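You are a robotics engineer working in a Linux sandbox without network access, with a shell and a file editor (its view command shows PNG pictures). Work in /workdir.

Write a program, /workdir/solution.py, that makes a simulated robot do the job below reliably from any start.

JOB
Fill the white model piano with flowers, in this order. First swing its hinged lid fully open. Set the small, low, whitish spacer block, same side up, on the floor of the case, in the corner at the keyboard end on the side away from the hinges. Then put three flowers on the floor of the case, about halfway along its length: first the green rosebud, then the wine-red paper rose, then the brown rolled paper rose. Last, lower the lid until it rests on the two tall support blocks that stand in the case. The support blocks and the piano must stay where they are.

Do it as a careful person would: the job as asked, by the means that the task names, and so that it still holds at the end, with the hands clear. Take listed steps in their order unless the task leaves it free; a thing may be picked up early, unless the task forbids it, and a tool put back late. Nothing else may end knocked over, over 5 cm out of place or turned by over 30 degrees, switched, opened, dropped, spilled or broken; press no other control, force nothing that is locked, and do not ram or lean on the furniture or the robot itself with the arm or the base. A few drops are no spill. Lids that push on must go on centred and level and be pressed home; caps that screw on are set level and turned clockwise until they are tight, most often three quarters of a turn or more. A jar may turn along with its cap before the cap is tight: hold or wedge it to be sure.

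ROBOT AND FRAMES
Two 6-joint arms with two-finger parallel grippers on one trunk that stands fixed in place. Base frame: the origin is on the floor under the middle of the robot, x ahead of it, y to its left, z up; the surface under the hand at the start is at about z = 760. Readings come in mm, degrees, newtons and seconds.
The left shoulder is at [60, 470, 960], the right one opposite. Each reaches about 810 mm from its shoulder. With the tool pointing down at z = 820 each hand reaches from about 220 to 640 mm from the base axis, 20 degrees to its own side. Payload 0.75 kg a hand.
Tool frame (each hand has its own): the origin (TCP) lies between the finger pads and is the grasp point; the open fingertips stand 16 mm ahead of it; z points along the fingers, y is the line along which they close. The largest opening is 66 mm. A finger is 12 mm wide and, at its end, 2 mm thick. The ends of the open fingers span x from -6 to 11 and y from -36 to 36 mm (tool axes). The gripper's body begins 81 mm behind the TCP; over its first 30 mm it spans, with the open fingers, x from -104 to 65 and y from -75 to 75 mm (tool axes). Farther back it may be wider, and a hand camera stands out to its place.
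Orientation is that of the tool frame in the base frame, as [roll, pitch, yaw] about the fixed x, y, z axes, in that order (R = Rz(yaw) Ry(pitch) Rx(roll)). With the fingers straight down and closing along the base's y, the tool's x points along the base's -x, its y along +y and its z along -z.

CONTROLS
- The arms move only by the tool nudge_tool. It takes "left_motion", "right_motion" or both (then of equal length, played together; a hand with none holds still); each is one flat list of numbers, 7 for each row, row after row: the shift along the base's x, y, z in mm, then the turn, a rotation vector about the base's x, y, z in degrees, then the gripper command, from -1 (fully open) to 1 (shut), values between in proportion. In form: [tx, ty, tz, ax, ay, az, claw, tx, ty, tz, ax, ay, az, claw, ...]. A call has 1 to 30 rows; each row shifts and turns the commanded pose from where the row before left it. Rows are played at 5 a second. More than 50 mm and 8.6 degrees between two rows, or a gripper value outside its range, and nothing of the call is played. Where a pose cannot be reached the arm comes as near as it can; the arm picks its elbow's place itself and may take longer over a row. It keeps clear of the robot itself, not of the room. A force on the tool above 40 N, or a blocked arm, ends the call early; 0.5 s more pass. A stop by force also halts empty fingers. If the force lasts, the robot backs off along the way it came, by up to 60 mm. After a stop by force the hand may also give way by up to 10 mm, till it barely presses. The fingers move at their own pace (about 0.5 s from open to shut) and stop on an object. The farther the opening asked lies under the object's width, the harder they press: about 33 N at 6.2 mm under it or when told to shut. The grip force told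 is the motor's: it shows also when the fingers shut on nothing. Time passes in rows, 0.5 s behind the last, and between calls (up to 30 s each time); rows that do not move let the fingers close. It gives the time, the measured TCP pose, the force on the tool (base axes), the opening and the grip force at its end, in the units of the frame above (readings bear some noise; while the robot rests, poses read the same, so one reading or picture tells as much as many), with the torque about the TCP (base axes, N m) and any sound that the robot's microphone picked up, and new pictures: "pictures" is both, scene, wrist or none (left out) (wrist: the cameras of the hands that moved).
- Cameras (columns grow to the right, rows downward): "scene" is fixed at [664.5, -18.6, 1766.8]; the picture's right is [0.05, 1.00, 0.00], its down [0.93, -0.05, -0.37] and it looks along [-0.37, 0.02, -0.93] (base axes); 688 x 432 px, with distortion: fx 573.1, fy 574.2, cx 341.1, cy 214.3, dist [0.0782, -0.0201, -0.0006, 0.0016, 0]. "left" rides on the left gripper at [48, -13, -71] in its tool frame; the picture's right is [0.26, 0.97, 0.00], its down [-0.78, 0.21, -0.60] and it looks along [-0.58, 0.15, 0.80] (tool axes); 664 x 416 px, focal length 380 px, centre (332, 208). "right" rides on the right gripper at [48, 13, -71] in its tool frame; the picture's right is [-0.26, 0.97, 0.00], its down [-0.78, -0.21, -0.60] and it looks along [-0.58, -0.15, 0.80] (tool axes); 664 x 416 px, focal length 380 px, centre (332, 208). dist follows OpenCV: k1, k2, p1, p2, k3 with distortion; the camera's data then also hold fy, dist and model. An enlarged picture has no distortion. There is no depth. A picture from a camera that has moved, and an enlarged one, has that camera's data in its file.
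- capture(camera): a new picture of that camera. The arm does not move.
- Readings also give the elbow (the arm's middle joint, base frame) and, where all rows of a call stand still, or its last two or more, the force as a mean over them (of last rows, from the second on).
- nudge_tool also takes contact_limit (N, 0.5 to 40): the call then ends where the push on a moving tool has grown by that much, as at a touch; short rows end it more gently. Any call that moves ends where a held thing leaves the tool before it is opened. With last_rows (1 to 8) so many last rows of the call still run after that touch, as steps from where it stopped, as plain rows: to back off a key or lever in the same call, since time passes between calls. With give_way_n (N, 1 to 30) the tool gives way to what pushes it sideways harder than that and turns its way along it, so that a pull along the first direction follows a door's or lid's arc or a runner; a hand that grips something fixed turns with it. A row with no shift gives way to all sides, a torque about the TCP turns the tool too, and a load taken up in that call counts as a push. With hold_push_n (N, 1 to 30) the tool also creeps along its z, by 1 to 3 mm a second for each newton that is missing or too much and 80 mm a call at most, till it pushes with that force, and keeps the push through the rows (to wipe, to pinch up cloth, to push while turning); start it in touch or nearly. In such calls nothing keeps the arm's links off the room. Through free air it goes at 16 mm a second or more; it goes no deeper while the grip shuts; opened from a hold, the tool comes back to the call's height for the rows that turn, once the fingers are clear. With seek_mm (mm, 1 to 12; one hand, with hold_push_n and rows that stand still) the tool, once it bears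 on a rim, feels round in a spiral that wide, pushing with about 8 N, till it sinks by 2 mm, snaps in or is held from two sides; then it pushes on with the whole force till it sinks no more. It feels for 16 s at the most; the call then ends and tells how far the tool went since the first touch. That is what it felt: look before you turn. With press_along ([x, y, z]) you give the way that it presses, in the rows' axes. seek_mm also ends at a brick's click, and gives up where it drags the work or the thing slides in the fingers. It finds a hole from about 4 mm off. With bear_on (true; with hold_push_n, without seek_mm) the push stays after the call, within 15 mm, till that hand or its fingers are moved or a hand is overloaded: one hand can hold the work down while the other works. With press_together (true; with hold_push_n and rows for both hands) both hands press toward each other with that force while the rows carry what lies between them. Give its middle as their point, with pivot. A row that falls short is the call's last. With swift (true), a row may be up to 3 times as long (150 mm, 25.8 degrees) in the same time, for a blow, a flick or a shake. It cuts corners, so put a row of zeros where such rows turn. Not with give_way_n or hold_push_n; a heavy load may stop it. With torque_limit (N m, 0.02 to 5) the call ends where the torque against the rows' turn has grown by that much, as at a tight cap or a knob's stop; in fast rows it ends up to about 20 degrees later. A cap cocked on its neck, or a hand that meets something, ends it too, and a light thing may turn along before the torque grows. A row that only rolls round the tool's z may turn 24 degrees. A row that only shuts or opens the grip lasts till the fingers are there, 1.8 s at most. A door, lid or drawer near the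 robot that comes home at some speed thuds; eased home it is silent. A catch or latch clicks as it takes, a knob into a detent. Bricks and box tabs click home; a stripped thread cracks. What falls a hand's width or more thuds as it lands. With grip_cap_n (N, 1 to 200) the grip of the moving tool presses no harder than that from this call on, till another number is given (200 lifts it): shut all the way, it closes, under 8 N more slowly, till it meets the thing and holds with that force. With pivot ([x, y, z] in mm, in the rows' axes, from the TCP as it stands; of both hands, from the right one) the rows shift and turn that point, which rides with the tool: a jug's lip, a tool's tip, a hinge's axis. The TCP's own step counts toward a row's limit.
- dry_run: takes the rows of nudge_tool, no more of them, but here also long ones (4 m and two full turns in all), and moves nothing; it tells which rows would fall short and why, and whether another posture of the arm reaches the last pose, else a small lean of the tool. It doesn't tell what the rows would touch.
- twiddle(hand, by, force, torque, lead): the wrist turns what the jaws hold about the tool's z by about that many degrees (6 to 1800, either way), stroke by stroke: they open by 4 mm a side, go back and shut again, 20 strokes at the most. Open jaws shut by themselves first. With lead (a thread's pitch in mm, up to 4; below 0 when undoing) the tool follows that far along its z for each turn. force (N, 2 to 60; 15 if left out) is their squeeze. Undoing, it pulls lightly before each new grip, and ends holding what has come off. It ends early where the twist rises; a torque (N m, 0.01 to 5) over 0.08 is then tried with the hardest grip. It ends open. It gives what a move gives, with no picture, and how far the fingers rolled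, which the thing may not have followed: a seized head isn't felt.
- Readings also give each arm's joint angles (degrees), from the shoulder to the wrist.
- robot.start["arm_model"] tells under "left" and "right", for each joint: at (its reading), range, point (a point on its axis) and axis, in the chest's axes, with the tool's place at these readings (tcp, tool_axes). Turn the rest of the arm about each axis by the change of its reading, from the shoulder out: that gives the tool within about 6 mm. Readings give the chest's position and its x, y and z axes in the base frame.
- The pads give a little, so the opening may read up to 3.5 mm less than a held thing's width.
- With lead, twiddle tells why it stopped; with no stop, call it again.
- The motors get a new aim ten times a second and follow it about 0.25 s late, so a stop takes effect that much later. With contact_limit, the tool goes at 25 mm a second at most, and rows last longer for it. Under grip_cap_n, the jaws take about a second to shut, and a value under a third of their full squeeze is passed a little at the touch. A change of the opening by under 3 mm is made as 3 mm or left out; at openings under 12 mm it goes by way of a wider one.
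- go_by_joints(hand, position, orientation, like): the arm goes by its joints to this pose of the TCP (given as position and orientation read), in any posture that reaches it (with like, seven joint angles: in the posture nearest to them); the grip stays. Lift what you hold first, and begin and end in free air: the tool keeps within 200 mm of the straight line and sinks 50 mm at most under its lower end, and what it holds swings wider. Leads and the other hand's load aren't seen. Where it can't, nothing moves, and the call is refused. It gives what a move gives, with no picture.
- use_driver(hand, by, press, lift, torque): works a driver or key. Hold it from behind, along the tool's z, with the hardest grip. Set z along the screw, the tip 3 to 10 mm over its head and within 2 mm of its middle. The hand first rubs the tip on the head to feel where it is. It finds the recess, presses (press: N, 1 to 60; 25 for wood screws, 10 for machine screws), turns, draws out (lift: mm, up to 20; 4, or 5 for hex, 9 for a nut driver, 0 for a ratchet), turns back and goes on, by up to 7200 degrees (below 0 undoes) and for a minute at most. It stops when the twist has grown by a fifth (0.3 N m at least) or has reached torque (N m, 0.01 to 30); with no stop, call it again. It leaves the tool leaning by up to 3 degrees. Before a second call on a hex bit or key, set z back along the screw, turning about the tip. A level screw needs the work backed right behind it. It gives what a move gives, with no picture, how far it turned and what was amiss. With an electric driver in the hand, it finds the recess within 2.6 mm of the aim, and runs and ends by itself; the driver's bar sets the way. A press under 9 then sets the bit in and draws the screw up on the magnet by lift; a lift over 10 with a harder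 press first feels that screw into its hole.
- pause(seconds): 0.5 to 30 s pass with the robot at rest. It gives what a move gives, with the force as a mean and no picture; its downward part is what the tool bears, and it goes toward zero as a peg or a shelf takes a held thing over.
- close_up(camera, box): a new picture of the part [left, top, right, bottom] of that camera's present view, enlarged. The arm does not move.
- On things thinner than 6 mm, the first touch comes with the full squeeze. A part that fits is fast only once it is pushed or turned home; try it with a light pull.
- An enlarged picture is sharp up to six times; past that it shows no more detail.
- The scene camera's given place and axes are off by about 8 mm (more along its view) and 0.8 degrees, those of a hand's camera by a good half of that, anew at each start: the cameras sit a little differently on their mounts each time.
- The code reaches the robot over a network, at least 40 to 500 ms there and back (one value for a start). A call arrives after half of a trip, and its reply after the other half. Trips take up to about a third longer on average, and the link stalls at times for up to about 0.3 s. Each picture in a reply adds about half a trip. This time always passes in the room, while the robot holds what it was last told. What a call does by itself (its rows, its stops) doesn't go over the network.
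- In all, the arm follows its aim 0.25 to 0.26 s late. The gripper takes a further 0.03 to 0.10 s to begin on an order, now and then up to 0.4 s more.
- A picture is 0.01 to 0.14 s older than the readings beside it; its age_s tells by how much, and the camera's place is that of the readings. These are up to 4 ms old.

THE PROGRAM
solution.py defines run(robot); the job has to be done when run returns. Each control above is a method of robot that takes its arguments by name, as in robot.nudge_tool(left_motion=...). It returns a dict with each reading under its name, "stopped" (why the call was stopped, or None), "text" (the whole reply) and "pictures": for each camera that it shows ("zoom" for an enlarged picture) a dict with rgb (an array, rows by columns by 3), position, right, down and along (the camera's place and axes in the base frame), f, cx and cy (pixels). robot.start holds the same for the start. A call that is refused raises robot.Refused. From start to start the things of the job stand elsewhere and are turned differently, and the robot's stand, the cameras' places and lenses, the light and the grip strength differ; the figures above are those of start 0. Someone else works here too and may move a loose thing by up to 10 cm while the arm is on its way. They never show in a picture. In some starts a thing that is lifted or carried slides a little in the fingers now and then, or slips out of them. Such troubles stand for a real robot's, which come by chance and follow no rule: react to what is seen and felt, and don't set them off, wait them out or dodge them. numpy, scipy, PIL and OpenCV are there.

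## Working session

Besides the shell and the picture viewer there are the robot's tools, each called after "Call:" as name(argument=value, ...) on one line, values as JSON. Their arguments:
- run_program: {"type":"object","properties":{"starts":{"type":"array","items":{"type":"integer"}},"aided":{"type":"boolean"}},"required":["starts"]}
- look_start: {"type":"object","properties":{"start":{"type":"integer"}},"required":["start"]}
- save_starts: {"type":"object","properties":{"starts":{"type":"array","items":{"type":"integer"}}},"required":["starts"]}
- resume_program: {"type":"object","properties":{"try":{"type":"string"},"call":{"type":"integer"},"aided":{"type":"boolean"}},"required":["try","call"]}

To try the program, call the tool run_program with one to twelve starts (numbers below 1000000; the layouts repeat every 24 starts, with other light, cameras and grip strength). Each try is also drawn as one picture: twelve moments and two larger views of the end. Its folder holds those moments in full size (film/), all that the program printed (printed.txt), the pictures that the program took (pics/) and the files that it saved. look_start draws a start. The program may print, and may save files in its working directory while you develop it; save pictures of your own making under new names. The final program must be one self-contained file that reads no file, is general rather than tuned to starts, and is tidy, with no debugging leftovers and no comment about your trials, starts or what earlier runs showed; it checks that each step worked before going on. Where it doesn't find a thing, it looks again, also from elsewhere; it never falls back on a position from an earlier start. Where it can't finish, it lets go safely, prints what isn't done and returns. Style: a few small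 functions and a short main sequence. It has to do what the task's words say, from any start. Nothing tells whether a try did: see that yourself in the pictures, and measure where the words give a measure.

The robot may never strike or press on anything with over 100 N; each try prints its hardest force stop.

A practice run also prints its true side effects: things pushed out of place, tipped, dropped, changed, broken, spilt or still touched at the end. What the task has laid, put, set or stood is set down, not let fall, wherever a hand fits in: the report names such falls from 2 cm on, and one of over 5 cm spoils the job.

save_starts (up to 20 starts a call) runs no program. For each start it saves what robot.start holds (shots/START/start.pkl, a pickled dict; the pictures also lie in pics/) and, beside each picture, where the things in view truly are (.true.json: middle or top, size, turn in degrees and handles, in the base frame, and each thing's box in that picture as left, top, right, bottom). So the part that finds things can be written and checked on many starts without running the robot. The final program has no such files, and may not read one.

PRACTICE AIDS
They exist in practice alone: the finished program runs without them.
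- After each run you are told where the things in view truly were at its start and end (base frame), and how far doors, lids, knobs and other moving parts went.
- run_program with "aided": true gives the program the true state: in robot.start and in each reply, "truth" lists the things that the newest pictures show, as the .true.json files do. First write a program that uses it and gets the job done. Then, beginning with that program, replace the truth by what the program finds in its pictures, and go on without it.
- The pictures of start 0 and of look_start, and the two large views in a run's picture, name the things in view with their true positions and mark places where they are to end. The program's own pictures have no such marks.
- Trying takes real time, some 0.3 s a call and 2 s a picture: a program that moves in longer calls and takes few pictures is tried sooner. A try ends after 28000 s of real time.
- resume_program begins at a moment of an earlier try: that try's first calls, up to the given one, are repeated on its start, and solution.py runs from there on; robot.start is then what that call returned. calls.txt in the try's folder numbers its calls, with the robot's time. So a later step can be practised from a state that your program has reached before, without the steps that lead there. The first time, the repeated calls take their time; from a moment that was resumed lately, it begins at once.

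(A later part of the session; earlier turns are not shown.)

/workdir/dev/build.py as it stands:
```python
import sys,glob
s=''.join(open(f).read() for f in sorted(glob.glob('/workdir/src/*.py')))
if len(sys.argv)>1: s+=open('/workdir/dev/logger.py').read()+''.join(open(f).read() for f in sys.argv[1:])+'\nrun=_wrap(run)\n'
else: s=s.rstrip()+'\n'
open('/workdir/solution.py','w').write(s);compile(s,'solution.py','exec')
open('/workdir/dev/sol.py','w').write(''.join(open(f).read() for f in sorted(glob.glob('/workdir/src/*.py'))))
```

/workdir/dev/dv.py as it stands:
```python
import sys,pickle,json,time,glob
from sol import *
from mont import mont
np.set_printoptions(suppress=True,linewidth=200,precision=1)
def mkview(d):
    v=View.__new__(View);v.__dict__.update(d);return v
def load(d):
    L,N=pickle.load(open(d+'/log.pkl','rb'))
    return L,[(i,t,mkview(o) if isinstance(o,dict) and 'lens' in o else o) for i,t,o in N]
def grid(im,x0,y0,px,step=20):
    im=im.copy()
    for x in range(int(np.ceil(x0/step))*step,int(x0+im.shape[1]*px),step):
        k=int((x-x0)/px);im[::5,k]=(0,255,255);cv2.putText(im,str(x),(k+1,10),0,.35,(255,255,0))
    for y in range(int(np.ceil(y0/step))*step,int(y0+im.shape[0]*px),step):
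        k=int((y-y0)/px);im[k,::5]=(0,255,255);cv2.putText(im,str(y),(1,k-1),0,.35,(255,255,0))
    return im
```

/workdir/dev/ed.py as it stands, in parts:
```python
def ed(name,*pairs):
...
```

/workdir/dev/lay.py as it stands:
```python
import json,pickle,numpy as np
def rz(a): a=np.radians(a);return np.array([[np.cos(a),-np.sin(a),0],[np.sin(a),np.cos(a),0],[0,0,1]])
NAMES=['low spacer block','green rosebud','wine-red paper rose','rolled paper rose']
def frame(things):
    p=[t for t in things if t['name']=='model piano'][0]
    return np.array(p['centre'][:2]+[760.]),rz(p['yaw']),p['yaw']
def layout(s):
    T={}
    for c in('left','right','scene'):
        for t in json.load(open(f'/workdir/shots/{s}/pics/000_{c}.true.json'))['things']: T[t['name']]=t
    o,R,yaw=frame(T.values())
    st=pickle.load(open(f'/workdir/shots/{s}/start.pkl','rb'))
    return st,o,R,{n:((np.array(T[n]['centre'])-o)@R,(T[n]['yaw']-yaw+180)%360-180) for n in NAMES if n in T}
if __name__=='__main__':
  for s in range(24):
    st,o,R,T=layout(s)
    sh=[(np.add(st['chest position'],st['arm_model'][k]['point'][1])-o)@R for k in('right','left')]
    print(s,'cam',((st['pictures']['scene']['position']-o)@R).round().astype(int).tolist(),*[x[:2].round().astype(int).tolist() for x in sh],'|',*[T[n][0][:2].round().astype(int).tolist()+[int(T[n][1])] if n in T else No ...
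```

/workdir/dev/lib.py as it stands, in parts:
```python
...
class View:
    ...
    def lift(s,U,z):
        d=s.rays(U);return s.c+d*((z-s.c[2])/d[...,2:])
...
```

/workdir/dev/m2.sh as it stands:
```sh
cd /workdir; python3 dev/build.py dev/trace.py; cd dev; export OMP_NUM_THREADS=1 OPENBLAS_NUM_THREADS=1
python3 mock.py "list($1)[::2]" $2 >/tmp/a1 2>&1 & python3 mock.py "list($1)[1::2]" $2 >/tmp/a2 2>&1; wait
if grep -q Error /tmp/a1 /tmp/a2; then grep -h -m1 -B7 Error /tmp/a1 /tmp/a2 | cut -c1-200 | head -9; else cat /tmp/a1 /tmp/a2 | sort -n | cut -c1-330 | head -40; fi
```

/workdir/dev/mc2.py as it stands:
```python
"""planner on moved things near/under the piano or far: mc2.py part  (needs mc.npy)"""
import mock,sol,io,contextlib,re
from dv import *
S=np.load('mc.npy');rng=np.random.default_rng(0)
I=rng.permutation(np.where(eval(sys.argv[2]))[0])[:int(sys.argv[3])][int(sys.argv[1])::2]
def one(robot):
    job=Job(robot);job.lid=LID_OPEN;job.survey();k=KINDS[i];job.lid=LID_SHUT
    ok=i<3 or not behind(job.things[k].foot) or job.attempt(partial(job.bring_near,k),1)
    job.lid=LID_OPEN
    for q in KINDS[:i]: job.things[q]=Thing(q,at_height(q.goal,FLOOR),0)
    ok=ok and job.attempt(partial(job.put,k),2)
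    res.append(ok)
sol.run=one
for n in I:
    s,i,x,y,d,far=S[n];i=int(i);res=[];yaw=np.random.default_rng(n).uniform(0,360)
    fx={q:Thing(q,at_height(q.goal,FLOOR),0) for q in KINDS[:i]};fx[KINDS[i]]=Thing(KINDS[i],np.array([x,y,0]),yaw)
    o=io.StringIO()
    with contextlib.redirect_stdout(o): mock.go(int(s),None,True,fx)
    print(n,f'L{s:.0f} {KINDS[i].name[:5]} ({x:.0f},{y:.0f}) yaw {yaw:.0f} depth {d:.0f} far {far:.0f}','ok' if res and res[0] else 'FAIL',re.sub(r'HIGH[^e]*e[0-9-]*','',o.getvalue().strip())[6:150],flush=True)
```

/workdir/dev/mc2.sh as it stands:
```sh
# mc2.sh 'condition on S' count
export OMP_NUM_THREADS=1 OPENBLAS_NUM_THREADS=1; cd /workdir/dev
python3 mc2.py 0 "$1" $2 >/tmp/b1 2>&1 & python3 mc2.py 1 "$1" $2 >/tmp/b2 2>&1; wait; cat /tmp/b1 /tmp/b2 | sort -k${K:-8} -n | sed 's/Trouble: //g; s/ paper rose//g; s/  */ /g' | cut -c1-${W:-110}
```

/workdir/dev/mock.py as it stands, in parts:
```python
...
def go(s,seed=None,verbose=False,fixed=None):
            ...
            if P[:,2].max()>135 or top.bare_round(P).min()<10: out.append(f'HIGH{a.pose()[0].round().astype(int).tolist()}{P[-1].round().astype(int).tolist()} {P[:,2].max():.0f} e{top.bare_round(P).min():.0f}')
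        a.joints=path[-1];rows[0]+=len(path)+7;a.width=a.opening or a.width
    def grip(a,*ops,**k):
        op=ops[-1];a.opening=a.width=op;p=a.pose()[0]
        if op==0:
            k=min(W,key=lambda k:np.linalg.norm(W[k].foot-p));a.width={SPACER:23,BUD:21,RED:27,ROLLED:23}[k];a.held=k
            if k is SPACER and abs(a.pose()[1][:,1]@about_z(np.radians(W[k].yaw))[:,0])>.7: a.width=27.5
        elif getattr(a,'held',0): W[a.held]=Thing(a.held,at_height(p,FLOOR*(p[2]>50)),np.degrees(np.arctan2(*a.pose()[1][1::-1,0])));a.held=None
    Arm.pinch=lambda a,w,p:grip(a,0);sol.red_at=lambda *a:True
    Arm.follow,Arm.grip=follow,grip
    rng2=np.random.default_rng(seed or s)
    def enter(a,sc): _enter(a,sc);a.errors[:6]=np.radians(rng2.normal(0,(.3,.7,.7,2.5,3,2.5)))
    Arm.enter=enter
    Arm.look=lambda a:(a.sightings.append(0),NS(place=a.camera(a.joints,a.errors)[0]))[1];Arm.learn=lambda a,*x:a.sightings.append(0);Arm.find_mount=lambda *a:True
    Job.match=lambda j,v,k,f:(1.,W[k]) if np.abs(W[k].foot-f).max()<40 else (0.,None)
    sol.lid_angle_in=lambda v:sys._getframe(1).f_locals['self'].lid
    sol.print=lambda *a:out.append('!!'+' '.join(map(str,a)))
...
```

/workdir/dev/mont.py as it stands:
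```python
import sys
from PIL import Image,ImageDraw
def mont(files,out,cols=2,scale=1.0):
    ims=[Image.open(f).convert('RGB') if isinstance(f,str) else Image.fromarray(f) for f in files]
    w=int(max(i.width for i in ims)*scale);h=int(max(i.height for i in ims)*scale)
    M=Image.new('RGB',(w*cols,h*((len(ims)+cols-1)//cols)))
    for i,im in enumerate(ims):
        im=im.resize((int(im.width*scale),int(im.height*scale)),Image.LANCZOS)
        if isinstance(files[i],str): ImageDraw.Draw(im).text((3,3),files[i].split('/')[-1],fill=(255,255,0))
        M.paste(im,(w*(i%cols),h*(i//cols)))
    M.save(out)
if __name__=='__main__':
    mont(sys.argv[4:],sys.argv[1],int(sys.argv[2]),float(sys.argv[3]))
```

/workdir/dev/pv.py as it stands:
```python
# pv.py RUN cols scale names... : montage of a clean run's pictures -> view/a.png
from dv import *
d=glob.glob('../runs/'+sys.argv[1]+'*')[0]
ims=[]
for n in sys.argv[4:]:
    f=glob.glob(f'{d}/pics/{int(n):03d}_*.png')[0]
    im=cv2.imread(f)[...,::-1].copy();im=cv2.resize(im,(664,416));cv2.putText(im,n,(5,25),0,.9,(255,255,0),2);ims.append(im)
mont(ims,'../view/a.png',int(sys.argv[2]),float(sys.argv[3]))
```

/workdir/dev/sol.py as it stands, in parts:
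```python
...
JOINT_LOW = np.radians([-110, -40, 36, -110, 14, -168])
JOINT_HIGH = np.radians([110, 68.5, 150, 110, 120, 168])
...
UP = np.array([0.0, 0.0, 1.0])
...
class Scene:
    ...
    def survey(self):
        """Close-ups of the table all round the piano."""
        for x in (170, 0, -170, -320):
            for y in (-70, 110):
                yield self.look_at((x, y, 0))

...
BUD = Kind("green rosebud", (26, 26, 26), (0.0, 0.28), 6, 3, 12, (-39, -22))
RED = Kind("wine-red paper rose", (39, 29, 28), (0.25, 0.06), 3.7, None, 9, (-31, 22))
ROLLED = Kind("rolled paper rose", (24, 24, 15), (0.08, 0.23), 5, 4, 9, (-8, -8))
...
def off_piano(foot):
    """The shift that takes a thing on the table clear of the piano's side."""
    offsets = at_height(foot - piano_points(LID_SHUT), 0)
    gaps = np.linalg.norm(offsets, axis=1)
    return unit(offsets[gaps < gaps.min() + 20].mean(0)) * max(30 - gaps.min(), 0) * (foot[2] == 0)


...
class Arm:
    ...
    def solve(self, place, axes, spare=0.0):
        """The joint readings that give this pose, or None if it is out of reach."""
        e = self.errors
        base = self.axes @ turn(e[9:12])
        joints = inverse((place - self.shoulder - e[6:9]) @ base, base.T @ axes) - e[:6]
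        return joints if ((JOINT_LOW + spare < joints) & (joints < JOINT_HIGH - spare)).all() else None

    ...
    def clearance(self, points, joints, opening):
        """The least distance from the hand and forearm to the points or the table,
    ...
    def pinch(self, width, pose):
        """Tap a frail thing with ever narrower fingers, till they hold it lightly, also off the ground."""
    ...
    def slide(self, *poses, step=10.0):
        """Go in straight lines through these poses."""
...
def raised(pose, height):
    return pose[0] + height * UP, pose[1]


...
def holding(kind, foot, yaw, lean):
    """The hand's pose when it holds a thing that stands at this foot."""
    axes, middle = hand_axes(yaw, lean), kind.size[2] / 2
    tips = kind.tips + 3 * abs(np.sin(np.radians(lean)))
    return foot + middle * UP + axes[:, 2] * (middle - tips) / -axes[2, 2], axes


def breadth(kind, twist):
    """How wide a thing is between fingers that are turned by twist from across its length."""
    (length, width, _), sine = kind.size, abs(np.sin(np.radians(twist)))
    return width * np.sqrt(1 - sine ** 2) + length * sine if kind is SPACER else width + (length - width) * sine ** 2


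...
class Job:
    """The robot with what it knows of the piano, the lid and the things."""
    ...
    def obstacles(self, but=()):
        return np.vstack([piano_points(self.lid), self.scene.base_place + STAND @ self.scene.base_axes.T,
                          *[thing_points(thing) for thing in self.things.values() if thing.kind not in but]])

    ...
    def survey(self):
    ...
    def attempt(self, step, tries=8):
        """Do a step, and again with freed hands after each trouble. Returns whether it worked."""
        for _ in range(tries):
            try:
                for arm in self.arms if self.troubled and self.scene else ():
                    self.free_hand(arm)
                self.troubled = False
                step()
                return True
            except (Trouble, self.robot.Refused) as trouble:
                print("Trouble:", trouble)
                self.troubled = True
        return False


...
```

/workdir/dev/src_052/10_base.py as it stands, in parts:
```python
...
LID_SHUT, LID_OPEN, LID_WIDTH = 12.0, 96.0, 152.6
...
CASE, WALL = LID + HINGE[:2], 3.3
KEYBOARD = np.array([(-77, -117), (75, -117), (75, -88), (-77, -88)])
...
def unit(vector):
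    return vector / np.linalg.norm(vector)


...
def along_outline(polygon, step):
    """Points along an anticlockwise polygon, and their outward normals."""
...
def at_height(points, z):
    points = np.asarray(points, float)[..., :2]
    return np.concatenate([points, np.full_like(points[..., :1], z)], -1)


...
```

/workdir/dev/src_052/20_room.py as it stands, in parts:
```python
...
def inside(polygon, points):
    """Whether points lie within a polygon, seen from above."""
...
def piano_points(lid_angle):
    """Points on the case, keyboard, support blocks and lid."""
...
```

```bash
cd /workdir && cat src/25_sight.py
```

```text
# ---------------------------------------------------------------- seeing things

# The cells of a search, on the table and on the case's floor.
SEARCH_CELLS = np.array([at_height(np.mgrid[-390:271:12, -230:211:12].T, z) for z in (0, FLOOR)])


def in_sight(view, points, lid_angle):
    """Whether the view shows these points, over the table or in the case, past the piano."""
    rays, shown = view.place - points, view.shows(points)

    def at_level(z):
        return points + rays * (z - points[..., 2:]) / rays[..., 2:]

    if points[..., 2].mean() >= FLOOR:
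        shown &= inside(CASE, points) & inside(CASE, at_level(RIM))
        for middle in SUPPORTS:
            shown &= ~inside(rectangle(middle, *SUPPORT[:2]), at_level(FLOOR + SUPPORT[2]))
    else:
        for outline, z in ((CASE, RIM), (CASE, FLOOR), (CASE, UNDERSIDE), (KEYBOARD, FLOOR), (KEYBOARD, UNDERSIDE)):
            if view.place[2] > z + 5:
                shown &= ~inside(outline * 1.03, at_level(z))
    eye, spots = (view.place - HINGE) @ lid_axes(lid_angle), (points - HINGE) @ lid_axes(lid_angle)
    share = spots[..., 2:] / (spots[..., 2:] - eye[2])
    return shown & ~(inside(LID, spots + share * (eye - spots)) & (spots[..., 2] * eye[2] < 0))


def coverage(view, kind, lid_angle, by_hand=True):
    """At which of the search's cells the view would show such a thing whole; by hand, past the fingers."""
    levels = []
    for points in SEARCH_CELLS + 0.7 * kind.size[2] * UP:
        shown = in_sight(view, points, lid_angle)
        if by_hand:
            column, row = np.moveaxis(view.project(points) / view.size, 2, 0)
            shown &= ((row < 0.22) | (abs(column - 0.5) < 0.17)) & (np.linalg.norm(points - view.place, axis=2) < 280)
        levels.append(cv2.erode(shown.astype(np.uint8), None) > 0)
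    return np.array(levels)


def tints(rgb, sigma=1.5):
    """Redness, yellowness and lightness."""
    red, green, blue = cv2.split(np.log(blur(rgb.astype(np.float32), sigma) + 8))
    return np.dstack([red - green, green - blue, green])


def square_grid(half):
    return np.mgrid[-half:half + 1, -half:half + 1].T


def flower_scores(tint, shown, hue):
    """How much each pixel has of the hue, and how like a round patch of it its surroundings are."""
    radii = np.linalg.norm(square_grid(22), axis=2)
    disc, ring = radii <= 12, (radii > 16) & (radii < 22)
    share = shown * np.clip(tint[..., :2] @ hue / (hue @ hue) * 3 - 0.6, 0, 1)
    mean = cv2.filter2D(tint * shown[..., None], -1, disc / disc.sum())
    off_hue = np.arctan2(mean[..., 1], mean[..., 0]) - np.arctan2(hue[1], hue[0])
    roundness = cv2.filter2D(share, -1, disc / disc.sum() - 1.5 * ring / ring.sum())
    return share, roundness * np.exp(-(off_hue / 0.27) ** 4)


def find_flower(view, kind, foot, reach, visible):
    """What is most like the flower within reach of foot: (likeness, Thing)."""
    middle = foot + UP * kind.size[2] / 2
    for span in (reach, 8):
        offsets = square_grid(span + 22)
        facing = Rotation.align_vectors([view.place - middle], [UP])[0].as_matrix()
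        grid = middle + offsets @ facing[:, :2].T
        level = view.locate(view.project(grid), middle[2])
        shown = visible(level)
        if shown.sum() < 600:
            return 0.0, None
        tint = tints(view.colours(grid))
        tint -= np.median(tint[shown & (tint[..., 2] > np.percentile(tint[shown, 2], 70) - 0.7)], axis=0)
        share, score = flower_scores(tint, shown, np.array(kind.hue))
        score *= np.abs(offsets).max(2) <= span
        body = (np.linalg.norm(offsets - offsets.reshape(-1, 2)[score.argmax()], axis=2) < 20) & (share > 0.5)
        if score.max() < 0.15 or body.sum() < 100:
            return 0.0, None
        moments = cv2.moments(cv2.convexHull(level[body][:, :2].astype(np.float32)))
        middle = np.array([moments["m10"] / moments["m00"], moments["m01"] / moments["m00"], middle[2]])
    yaw = np.degrees(np.arctan2(2 * moments["mu11"], moments["mu20"] - moments["mu02"])) / 2
    return score.max(), Thing(kind, at_height(middle, foot[2]), yaw)


def red_at(view, point):
    """Whether the view shows something red at this point."""
    redness = tints(view.rgb) @ (1, -0.7, 0)
    x, y = view.project(point).astype(int)
    return np.percentile(redness[y - 25:y + 25, x - 15:x + 15], 65) - np.median(redness[:120]) > 0.07


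def rectangle_scores(light, a, b):
    """How sharp the edges of a rectangle with these half sides are round each pixel, and how smooth it is within."""
    down, across = np.abs(np.gradient(blur(light, 0.8)))
    ends, sides = cv2.blur(across, (1, 2 * b - 5)), cv2.blur(down, (2 * a - 5, 1))
    edges = np.roll(ends, a, 1) * np.roll(ends, -a, 1) * np.roll(sides, b, 0) * np.roll(sides, -b, 0)
    return np.abs(edges) ** 0.25 / (10 * cv2.blur(across + down, (2 * a - 7, 2 * b - 7)) + 0.1)


def find_block(view, kind, foot, reach, visible):
    """What is most like the block's top within reach of foot: (likeness, Thing)."""
    (length, width, height), yaw = kind.size, 0
    for cell, span, twists in ((1.0, reach, np.r_[0:180:6]), (0.5, 3, np.r_[-6:7:1.5, 84:97:1.5])):
        shown, options = visible(foot + at_height(square_grid(span), height)), []
        if not shown.any():
            return 0.0, None
        offsets = at_height(cell * square_grid(round((1.42 * span + 18) / cell)), height)
        for angle in yaw + twists:
            grid = foot + offsets @ about_z(np.radians(angle)).T
            score = rectangle_scores(lightness(view.colours(grid)), round(length / 2 / cell), round(width / 2 / cell))
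            cells = np.clip(np.round(grid - foot).astype(int) + span + 1, 0, 2 * span + 2)
            score *= np.pad(shown, 1)[cells[..., 1], cells[..., 0]]
            options.append((score.max(), grid.reshape(-1, 3)[score.argmax()], angle))
        likeness, top, yaw = max(options, key=lambda option: option[0])
        foot = at_height(top, foot[2])
    return likeness, Thing(kind, foot, yaw)


def lid_angle_in(view):
    """The angle at which the lid's outline lies best on the edges in the view.
    The case's rim has the same outline, but with the lid up the support blocks show."""
    slopes = np.dstack(np.gradient(blur(lightness(view.rgb), 1.2))[::-1])
    outline, normals = along_outline(LID, 2)
    free, quarter = outline[:, 0] > 40, np.array([[0, 1], [-1, 0]])
    outline, onward = outline[free], (outline + normals @ quarter)[free]

    def fit(angle, face):
        points, nexts = (HINGE + at_height(p, face) @ lid_axes(angle).T for p in (outline, onward))
        shown = view.shows(points)
        pixels = view.project(points[shown])
        across = (view.project(nexts[shown]) - pixels) @ quarter
        columns, rows = np.round(pixels).astype(int).T
        return np.sqrt(np.abs((slopes[rows, columns] * across).sum(1)) / np.linalg.norm(across, axis=1)).sum()

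    support = SPACER._replace(size=SUPPORT)
    up = any(find_block(view, support, at_height(middle, FLOOR), 15, view.shows)[0] > 0.38 for middle in SUPPORTS)
    return max(np.arange(55, LID_OPEN + 1.6, 0.25) if up else np.arange(LID_SHUT - 1, 65, 0.25),
               key=lambda angle: fit(angle, 0) + fit(angle, 3))
```

```bash
cd /workdir/dev && cat > mc4.py <<'E'
import mock,sol
from dv import *
def one(robot):
    job=Job(robot);job.survey();del job.things[ROLLED]
    pts=job.obstacles();foot=np.array([*eval(sys.argv[2]),0.])
    for arm in job.arms:
        print(arm.side,np.linalg.norm((arm.shoulder-foot)[:2]))
        for lean in range(30,60,5):
            o=[]
            for yaw in range(0,360,15):
                pose=holding(ROLLED,foot,yaw,lean);q=arm.solve(*pose,spare=-.1)
                if q is not None: o.append((round(min(np.degrees(np.r_[q-JOINT_LOW,JOINT_HIGH-q])),1),yaw,round(arm.clearance(pts,q,40)),np.degrees(q).round().tolist()))
            print(' ',lean,[tuple(map(lambda v:v if isinstance(v,list) else float(v),x)) for x in sorted([x for x in o if x[2]>0])[-2:]])
sol.run=one;mock.go(int(sys.argv[1]),None,True)
E
python3 mc4.py 12 -138.6,42.4; ls ../runs/053_start204/pics | grep left.png | tr '\n' ' '
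```

```text
right 721.6382666568079
  30 []
  35 []
  40 []
  45 []
  50 []
  55 []
left 734.6463665500347
  30 []
  35 []
  40 []
  45 []
  50 []
  55 []
12 None [0, 0, 0] 7 s cpu 0
000_left.png 021_left.png 023_left.png 026_left.png 
```

```bash
cd /workdir/dev && sed -i 's/if x\[2\]>0\])\[-2:\]/if x[2]>-99])[-1:]/' mc4.py && python3 mc4.py 12 -138.6,42.4 | tail -8;  python3 mc4.py 12 -144,-14 | tail -8; python3 pv.py 053_start204 2 0.7 21 23 26 4
```

```text
left 734.6463665500347
  30 []
  35 []
  40 []
  45 [(-0.6, 270.0, -14.0, [-40.0, 69.0, 40.0, -11.0, 27.0, 10.0])]
  50 [(1.9, 270.0, -13.0, [-39.0, 67.0, 48.0, -17.0, 17.0, 16.0])]
  55 [(0.4, 285.0, -17.0, [-44.0, 66.0, 52.0, 52.0, 14.0, -63.0])]
12 None [0, 0, 0] 7 s cpu 0
left 678.8592164270528
  30 [(6.5, 270.0, -13.0, [-39.0, 62.0, 48.0, -7.0, 41.0, 7.0])]
  35 [(9.7, 270.0, -13.0, [-39.0, 59.0, 57.0, -9.0, 31.0, 10.0])]
  40 [(9.8, 255.0, 2.0, [-35.0, 59.0, 59.0, -35.0, 30.0, 47.0])]
  45 [(10.4, 255.0, 4.0, [-34.0, 57.0, 64.0, -50.0, 24.0, 62.0])]
  50 [(10.4, 300.0, -21.0, [-47.0, 58.0, 66.0, 63.0, 27.0, -87.0])]
  55 [(10.3, 300.0, -27.0, [-48.0, 58.0, 69.0, 81.0, 27.0, -104.0])]
12 None [0, 0, 0] 7 s cpu 0
```

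```bash
cd /workdir/dev; grep -n -A12 "def along_outline" ../src/10_base.py; python3 - <<'E'
from ed import ed
ed('10',"PLAQUE = np.array(","FOOTPRINT = np.vstack([KEYBOARD[:2], CASE[2:]])\nPLAQUE = np.array(")
ed('20',("    offsets = at_height(foot - piano_points(LID_SHUT), 0)","def thing_points"),'''    outline, normals = along_outline(FOOTPRINT, 4)
    gaps = np.linalg.norm(outline - foot[:2], axis=1)
    gap = -gaps.min() if inside(FOOTPRINT, foot) else gaps.min()
    return at_height(unit(normals[gaps < gaps.min() + 20].mean(0)), 0) * max(32 - gap, 0) * (foot[2] == 0)


''')
ed('40',"range(-40, 55, 5)","range(-40, 60, 5)")
E
cat ed.py; grep -n -A12 "^def off_piano" ../src/20_room.py
```

```text
96:def along_outline(polygon, step):
97-    """Points along an anticlockwise polygon, and their outward normals."""
98-    points, normals = [], []
99-    for a, b in zip(polygon, np.roll(polygon, -1, 0)):
100-        length = np.linalg.norm(b - a)
101-        count = max(1, round(length / step))
102-        points += [a + (b - a) * (i + 0.5) / count for i in range(count)]
103-        normals += [np.array([b[1] - a[1], a[0] - b[0]]) / length] * count
104-    return np.array(points), np.array(normals)
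105-
106-
107-def at_height(points, z):
108-    points = np.asarray(points, float)[..., :2]
def ed(name,*pairs):
    import glob
    p,=glob.glob(f'/workdir/src/{name}*');s=open(p).read()
    for a,b in zip(pairs[::2],pairs[1::2]):
        if isinstance(a,tuple):
            i=s.index(a[0]);j=s.index(a[1],i) if a[1] else len(s);s=s[:i]+b+s[j:]
        else:
            assert s.count(a)==1,(s.count(a),a);s=s.replace(a,b)
    open(p,'w').write(s)
69:def off_piano(foot):
70-    """The shift that takes a thing on the table clear of the piano's side."""
71-    outline, normals = along_outline(FOOTPRINT, 4)
72-    gaps = np.linalg.norm(outline - foot[:2], axis=1)
73-    gap = -gaps.min() if inside(FOOTPRINT, foot) else gaps.min()
74-    return at_height(unit(normals[gaps < gaps.min() + 20].mean(0)), 0) * max(32 - gap, 0) * (foot[2] == 0)
75-
76-
77-def thing_points(thing):
78-    length, width, height = thing.kind.size
79-    if thing.kind is SPACER:
80-        return prism(rectangle(thing.foot, length, width, thing.yaw), thing.foot[2] + 4, thing.foot[2] + height)
81-    angles = np.radians(np.arange(0, 360, 15))
```

```bash
cd /workdir/dev && python3 - <<'E'
from ed import ed
ed('30',"def pinch(self, width, pose):","def pinch(self, width, pose, lift):",
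 "till they hold it lightly, also off the ground.","till they hold it lightly, also after this lift.",
 "self.slide(raised(pose, 8), step=4)","self.slide((pose[0] + lift, pose[1]), step=4)")
ed('60',"            arm.pinch(breadth(kind, grasp.yaw - self.things[kind].yaw), grasp.pose)\n",
"            width = breadth(kind, grasp.yaw - self.things[kind].yaw)\n            arm.pinch(width, grasp.pose, 8 * UP + 0.15 * off_piano(grasp.foot))\n")
E
sed -i 's/Arm.pinch=lambda a,w,p:/Arm.pinch=lambda a,*x:/' mock.py; cd ..; python3 dev/build.py dev/trace.py; cd dev; W=100 timeout 560 bash mc2.sh '(S[:,4]>0)&(S[:,4]<9)' 16
```

```text
(no output)
```

```bash
cat /tmp/b1 /tmp/b2 | sort -k8 -n | sed 's/Trouble: //g; s/ paper rose//g; s/  */ /g' | cut -c1-120; pkill -f mc2.py
```

```text
5491 L13 wine- (45,-17) yaw 231 depth 0 far 534 ok e w 50 -0 > 9[100 10] | w 30 18 > 5 | [0, 0, 114] 69 s cpu 9
7220 L18 space (35,49) yaw 26 depth 1 far 550 ok e s 50 1 > 9[70 50] | s 20 9 > 1 | [0, 0, 117] 68 s cpu 2
8537 L21 green (-15,-115) yaw 308 depth 2 far 579 ok e g-30 2 > 9[ 30 -150] | g-35 15 > 8 | [0, 0, 165] 98 s cpu 6
7483 L18 wine- (59,-30) yaw 169 depth 3 far 520 ok e w-40 0 > 0 | [0, 0, 115] 43 s cpu 2
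8566 L21 green (-12,-114) yaw 244 depth 3 far 581 ok e g-30 4 > 9[ 10 -150] | g-25 15 > 6 | [0, 0, 122] 100 s cpu 6
7415 L18 wine- (68,-81) yaw 98 depth 6 far 514 FAIL e !!no hand reaches the wine-red !!no hand reaches the wine-red [0, 
8964 L22 green (-17,-111) yaw 59 depth 6 far 598 ok e g-35 1 !!the left arm cannot reach its goal > 9[ 10 -150] | g-35 1
5505 L13 rolle (-55,-110) yaw 46 depth 7 far 581 ok e r 50 4 > 9[ 20 -150] | r 30 18 > 5 | [0, 0, 119] 79 s cpu 3
5791 L14 green (59,-35) yaw 9 depth 7 far 521 ok e g-40 2 > 4 | [0, 0, 117] 42 s cpu 2
7212 L18 space (28,50) yaw 291 depth 8 far 557 ok e s 50 3 > 9[70 50] | s 20 9 > 1 | [0, 0, 117] 68 s cpu 2
8274 L20 wine- (28,15) yaw 263 depth 8 far 553 FAIL e !!no hand reaches the wine-red !!no hand reaches the wine-red [0, 
```

```bash
cd /workdir/dev; bash m2.sh 'range(24)' | sed 's/HIGH[^e]*e[0-9-]*//g; s/  */ /g' | cut -c1-140
```

```text
0 None r-15 18 > 9[ 20 -150] | s -5 9 > 3 | g-35 15 > 8 | w-20 15 > 5 | r-25 17 > 6 | [0, 0, 119] 254 s cpu 9
1 None r-40 7 > 9[ 10 -150] | s 0 18 > 3 | g 30 18 > 5 | w-15 18 > 4 | r 30 18 > 5 | [0, 0, 119] 236 s cpu 8
2 None r-15 18 > 9[ 50 -150] | s 10 18 > 3 | g 35 16 > 5 | w-35 16 >-0 | r 30 17 > 5 | [0, 0, 119] 255 s cpu 12
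3 None r-20 18 > 9[ 10 -150] | s 0 18 > 3 | g-30 12 > 7 | w-20 14 > 5 | r 35 13 > 7 | [0, 0, 123] 250 s cpu 8
4 None r-20 18 > 7[ 100 -130] | s -5 11 > 4 | g-30 18 > 7 | w-20 14 > 5 | r 20 18 > 6 | [0, 0, 123] 238 s cpu 9
5 None r-15 18 > 9[ 50 -150] | s 10 9 > 3 | g-35 17 > 7 | w-35 11 > 1 | r 30 17 > 5 | [0, 0, 120] 256 s cpu 6
6 None r-20 18 > 9[ 10 -150] | s -5 14 > 4 | g-35 18 > 8 | w-15 18 > 4 | r-20 13 > 6 | [24, 0, 119] 241 s cpu 8
7 None r-15 18 > 9[ 10 -150] | s -5 16 > 4 | g-30 11 > 7 | w-20 17 > 5 | r-15 9 > 6 | [0, 0, 123] 245 s cpu 9
8 None r-15 18 > 9[ 20 -150] | s -5 16 > 4 | g-25 9 > 6 | w-30 15 > 5 | r 25 17 > 8 | [0, 0, 165] 249 s cpu 8
9 None r-15 18 > 9[ 20 -150] | s 10 12 > 3 | g 30 14 > 5 | w 30 15 > 5 | r 25 17 > 8 | [0, 0, 119] 246 s cpu 8
10 None r-15 18 > 9[ 10 -150] | s 10 17 > 3 | g-30 9 > 7 | w-25 18 > 5 | r-15 9 > 6 | [0, 0, 123] 246 s cpu 9
11 None r-15 18 > 9[ 30 -150] | s 10 9 > 3 | g-25 7 > 6 | w 35 15 > 5 | r 25 18 > 8 | [0, 0, 122] 245 s cpu 9
12 None r 45 10 > 9[ 10 -150] | s 20 18 > 1 | g-35 8 > 8 | w-15 18 > 4 | r-30 13 > 7 | [0, 0, 119] 245 s cpu 7
13 None r-15 18 > 9[ 10 -150] | s -5 17 > 3 | g 30 16 > 5 | w 25 15 > 3 | r-35 14 > 4 | [0, 0, 119] 255 s cpu 7
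14 None r 20 18 > 9[ 140 -105] | s -5 13 > 3 | g-35 15 > 8 | w-15 18 > 4 | r 25 17 > 8 | [0, 0, 165] 243 s cpu 11
15 None r-15 17 > 9[ 10 -150] | s 20 6 >-0 | g-25 4 > 6 | w-20 5 > 5 | r 35 13 > 7 | [24, 0, 165] 252 s cpu 7
16 None r-15 18 > 9[ 10 -150] | s 5 4 > 3 | g-20 15 > 5 | w-15 7 > 4 | r-30 12 > 7 | [0, 0, 121] 268 s cpu 6
17 None r-20 17 > 9[ 20 -150] | s -5 14 > 3 | g 30 18 > 5 | w 30 4 > 5 | r 25 17 > 8 | [0, 0, 165] 251 s cpu 8
18 None r-15 18 > 9[ 20 -150] | s 10 7 > 3 | g-25 13 > 6 | w-15 15 > 4 | r 30 18 > 8 | [0, 0, 122] 250 s cpu 7
19 None r 45 18 > 6[ 140 -145] | s 5 12 > 4 | g 30 9 > 5 | w-30 15 > 5 | r 20 14 > 9 | [0, 0, 118] 222 s cpu 10
20 None r-15 18 > 9[ 10 -150] | s 0 18 > 3 | g 30 14 > 5 | w 35 12 > 5 | r-25 9 > 9 | [0, 0, 119] 252 s cpu 7
21 None r 35 18 > 9[160 -45] | s 15 18 > 2 | g-20 16 > 5 | w 30 3 > 5 | r 20 18 > 8 | [0, 0, 121] 239 s cpu 17
22 None r-10 18 > 9[ 10 -200] | s -5 16 > 3 | g-25 18 > 6 | w-25 13 > 5 | r 25 18 > 8 | [0, 32, 165] 255 s cpu 7
23 None r-25 18 > 9[ 20 -150] | s -5 18 > 4 | g-25 8 > 6 | w 30 1 > 5 | r 25 17 > 8 | [0, 0, 165] 251 s cpu 8
```

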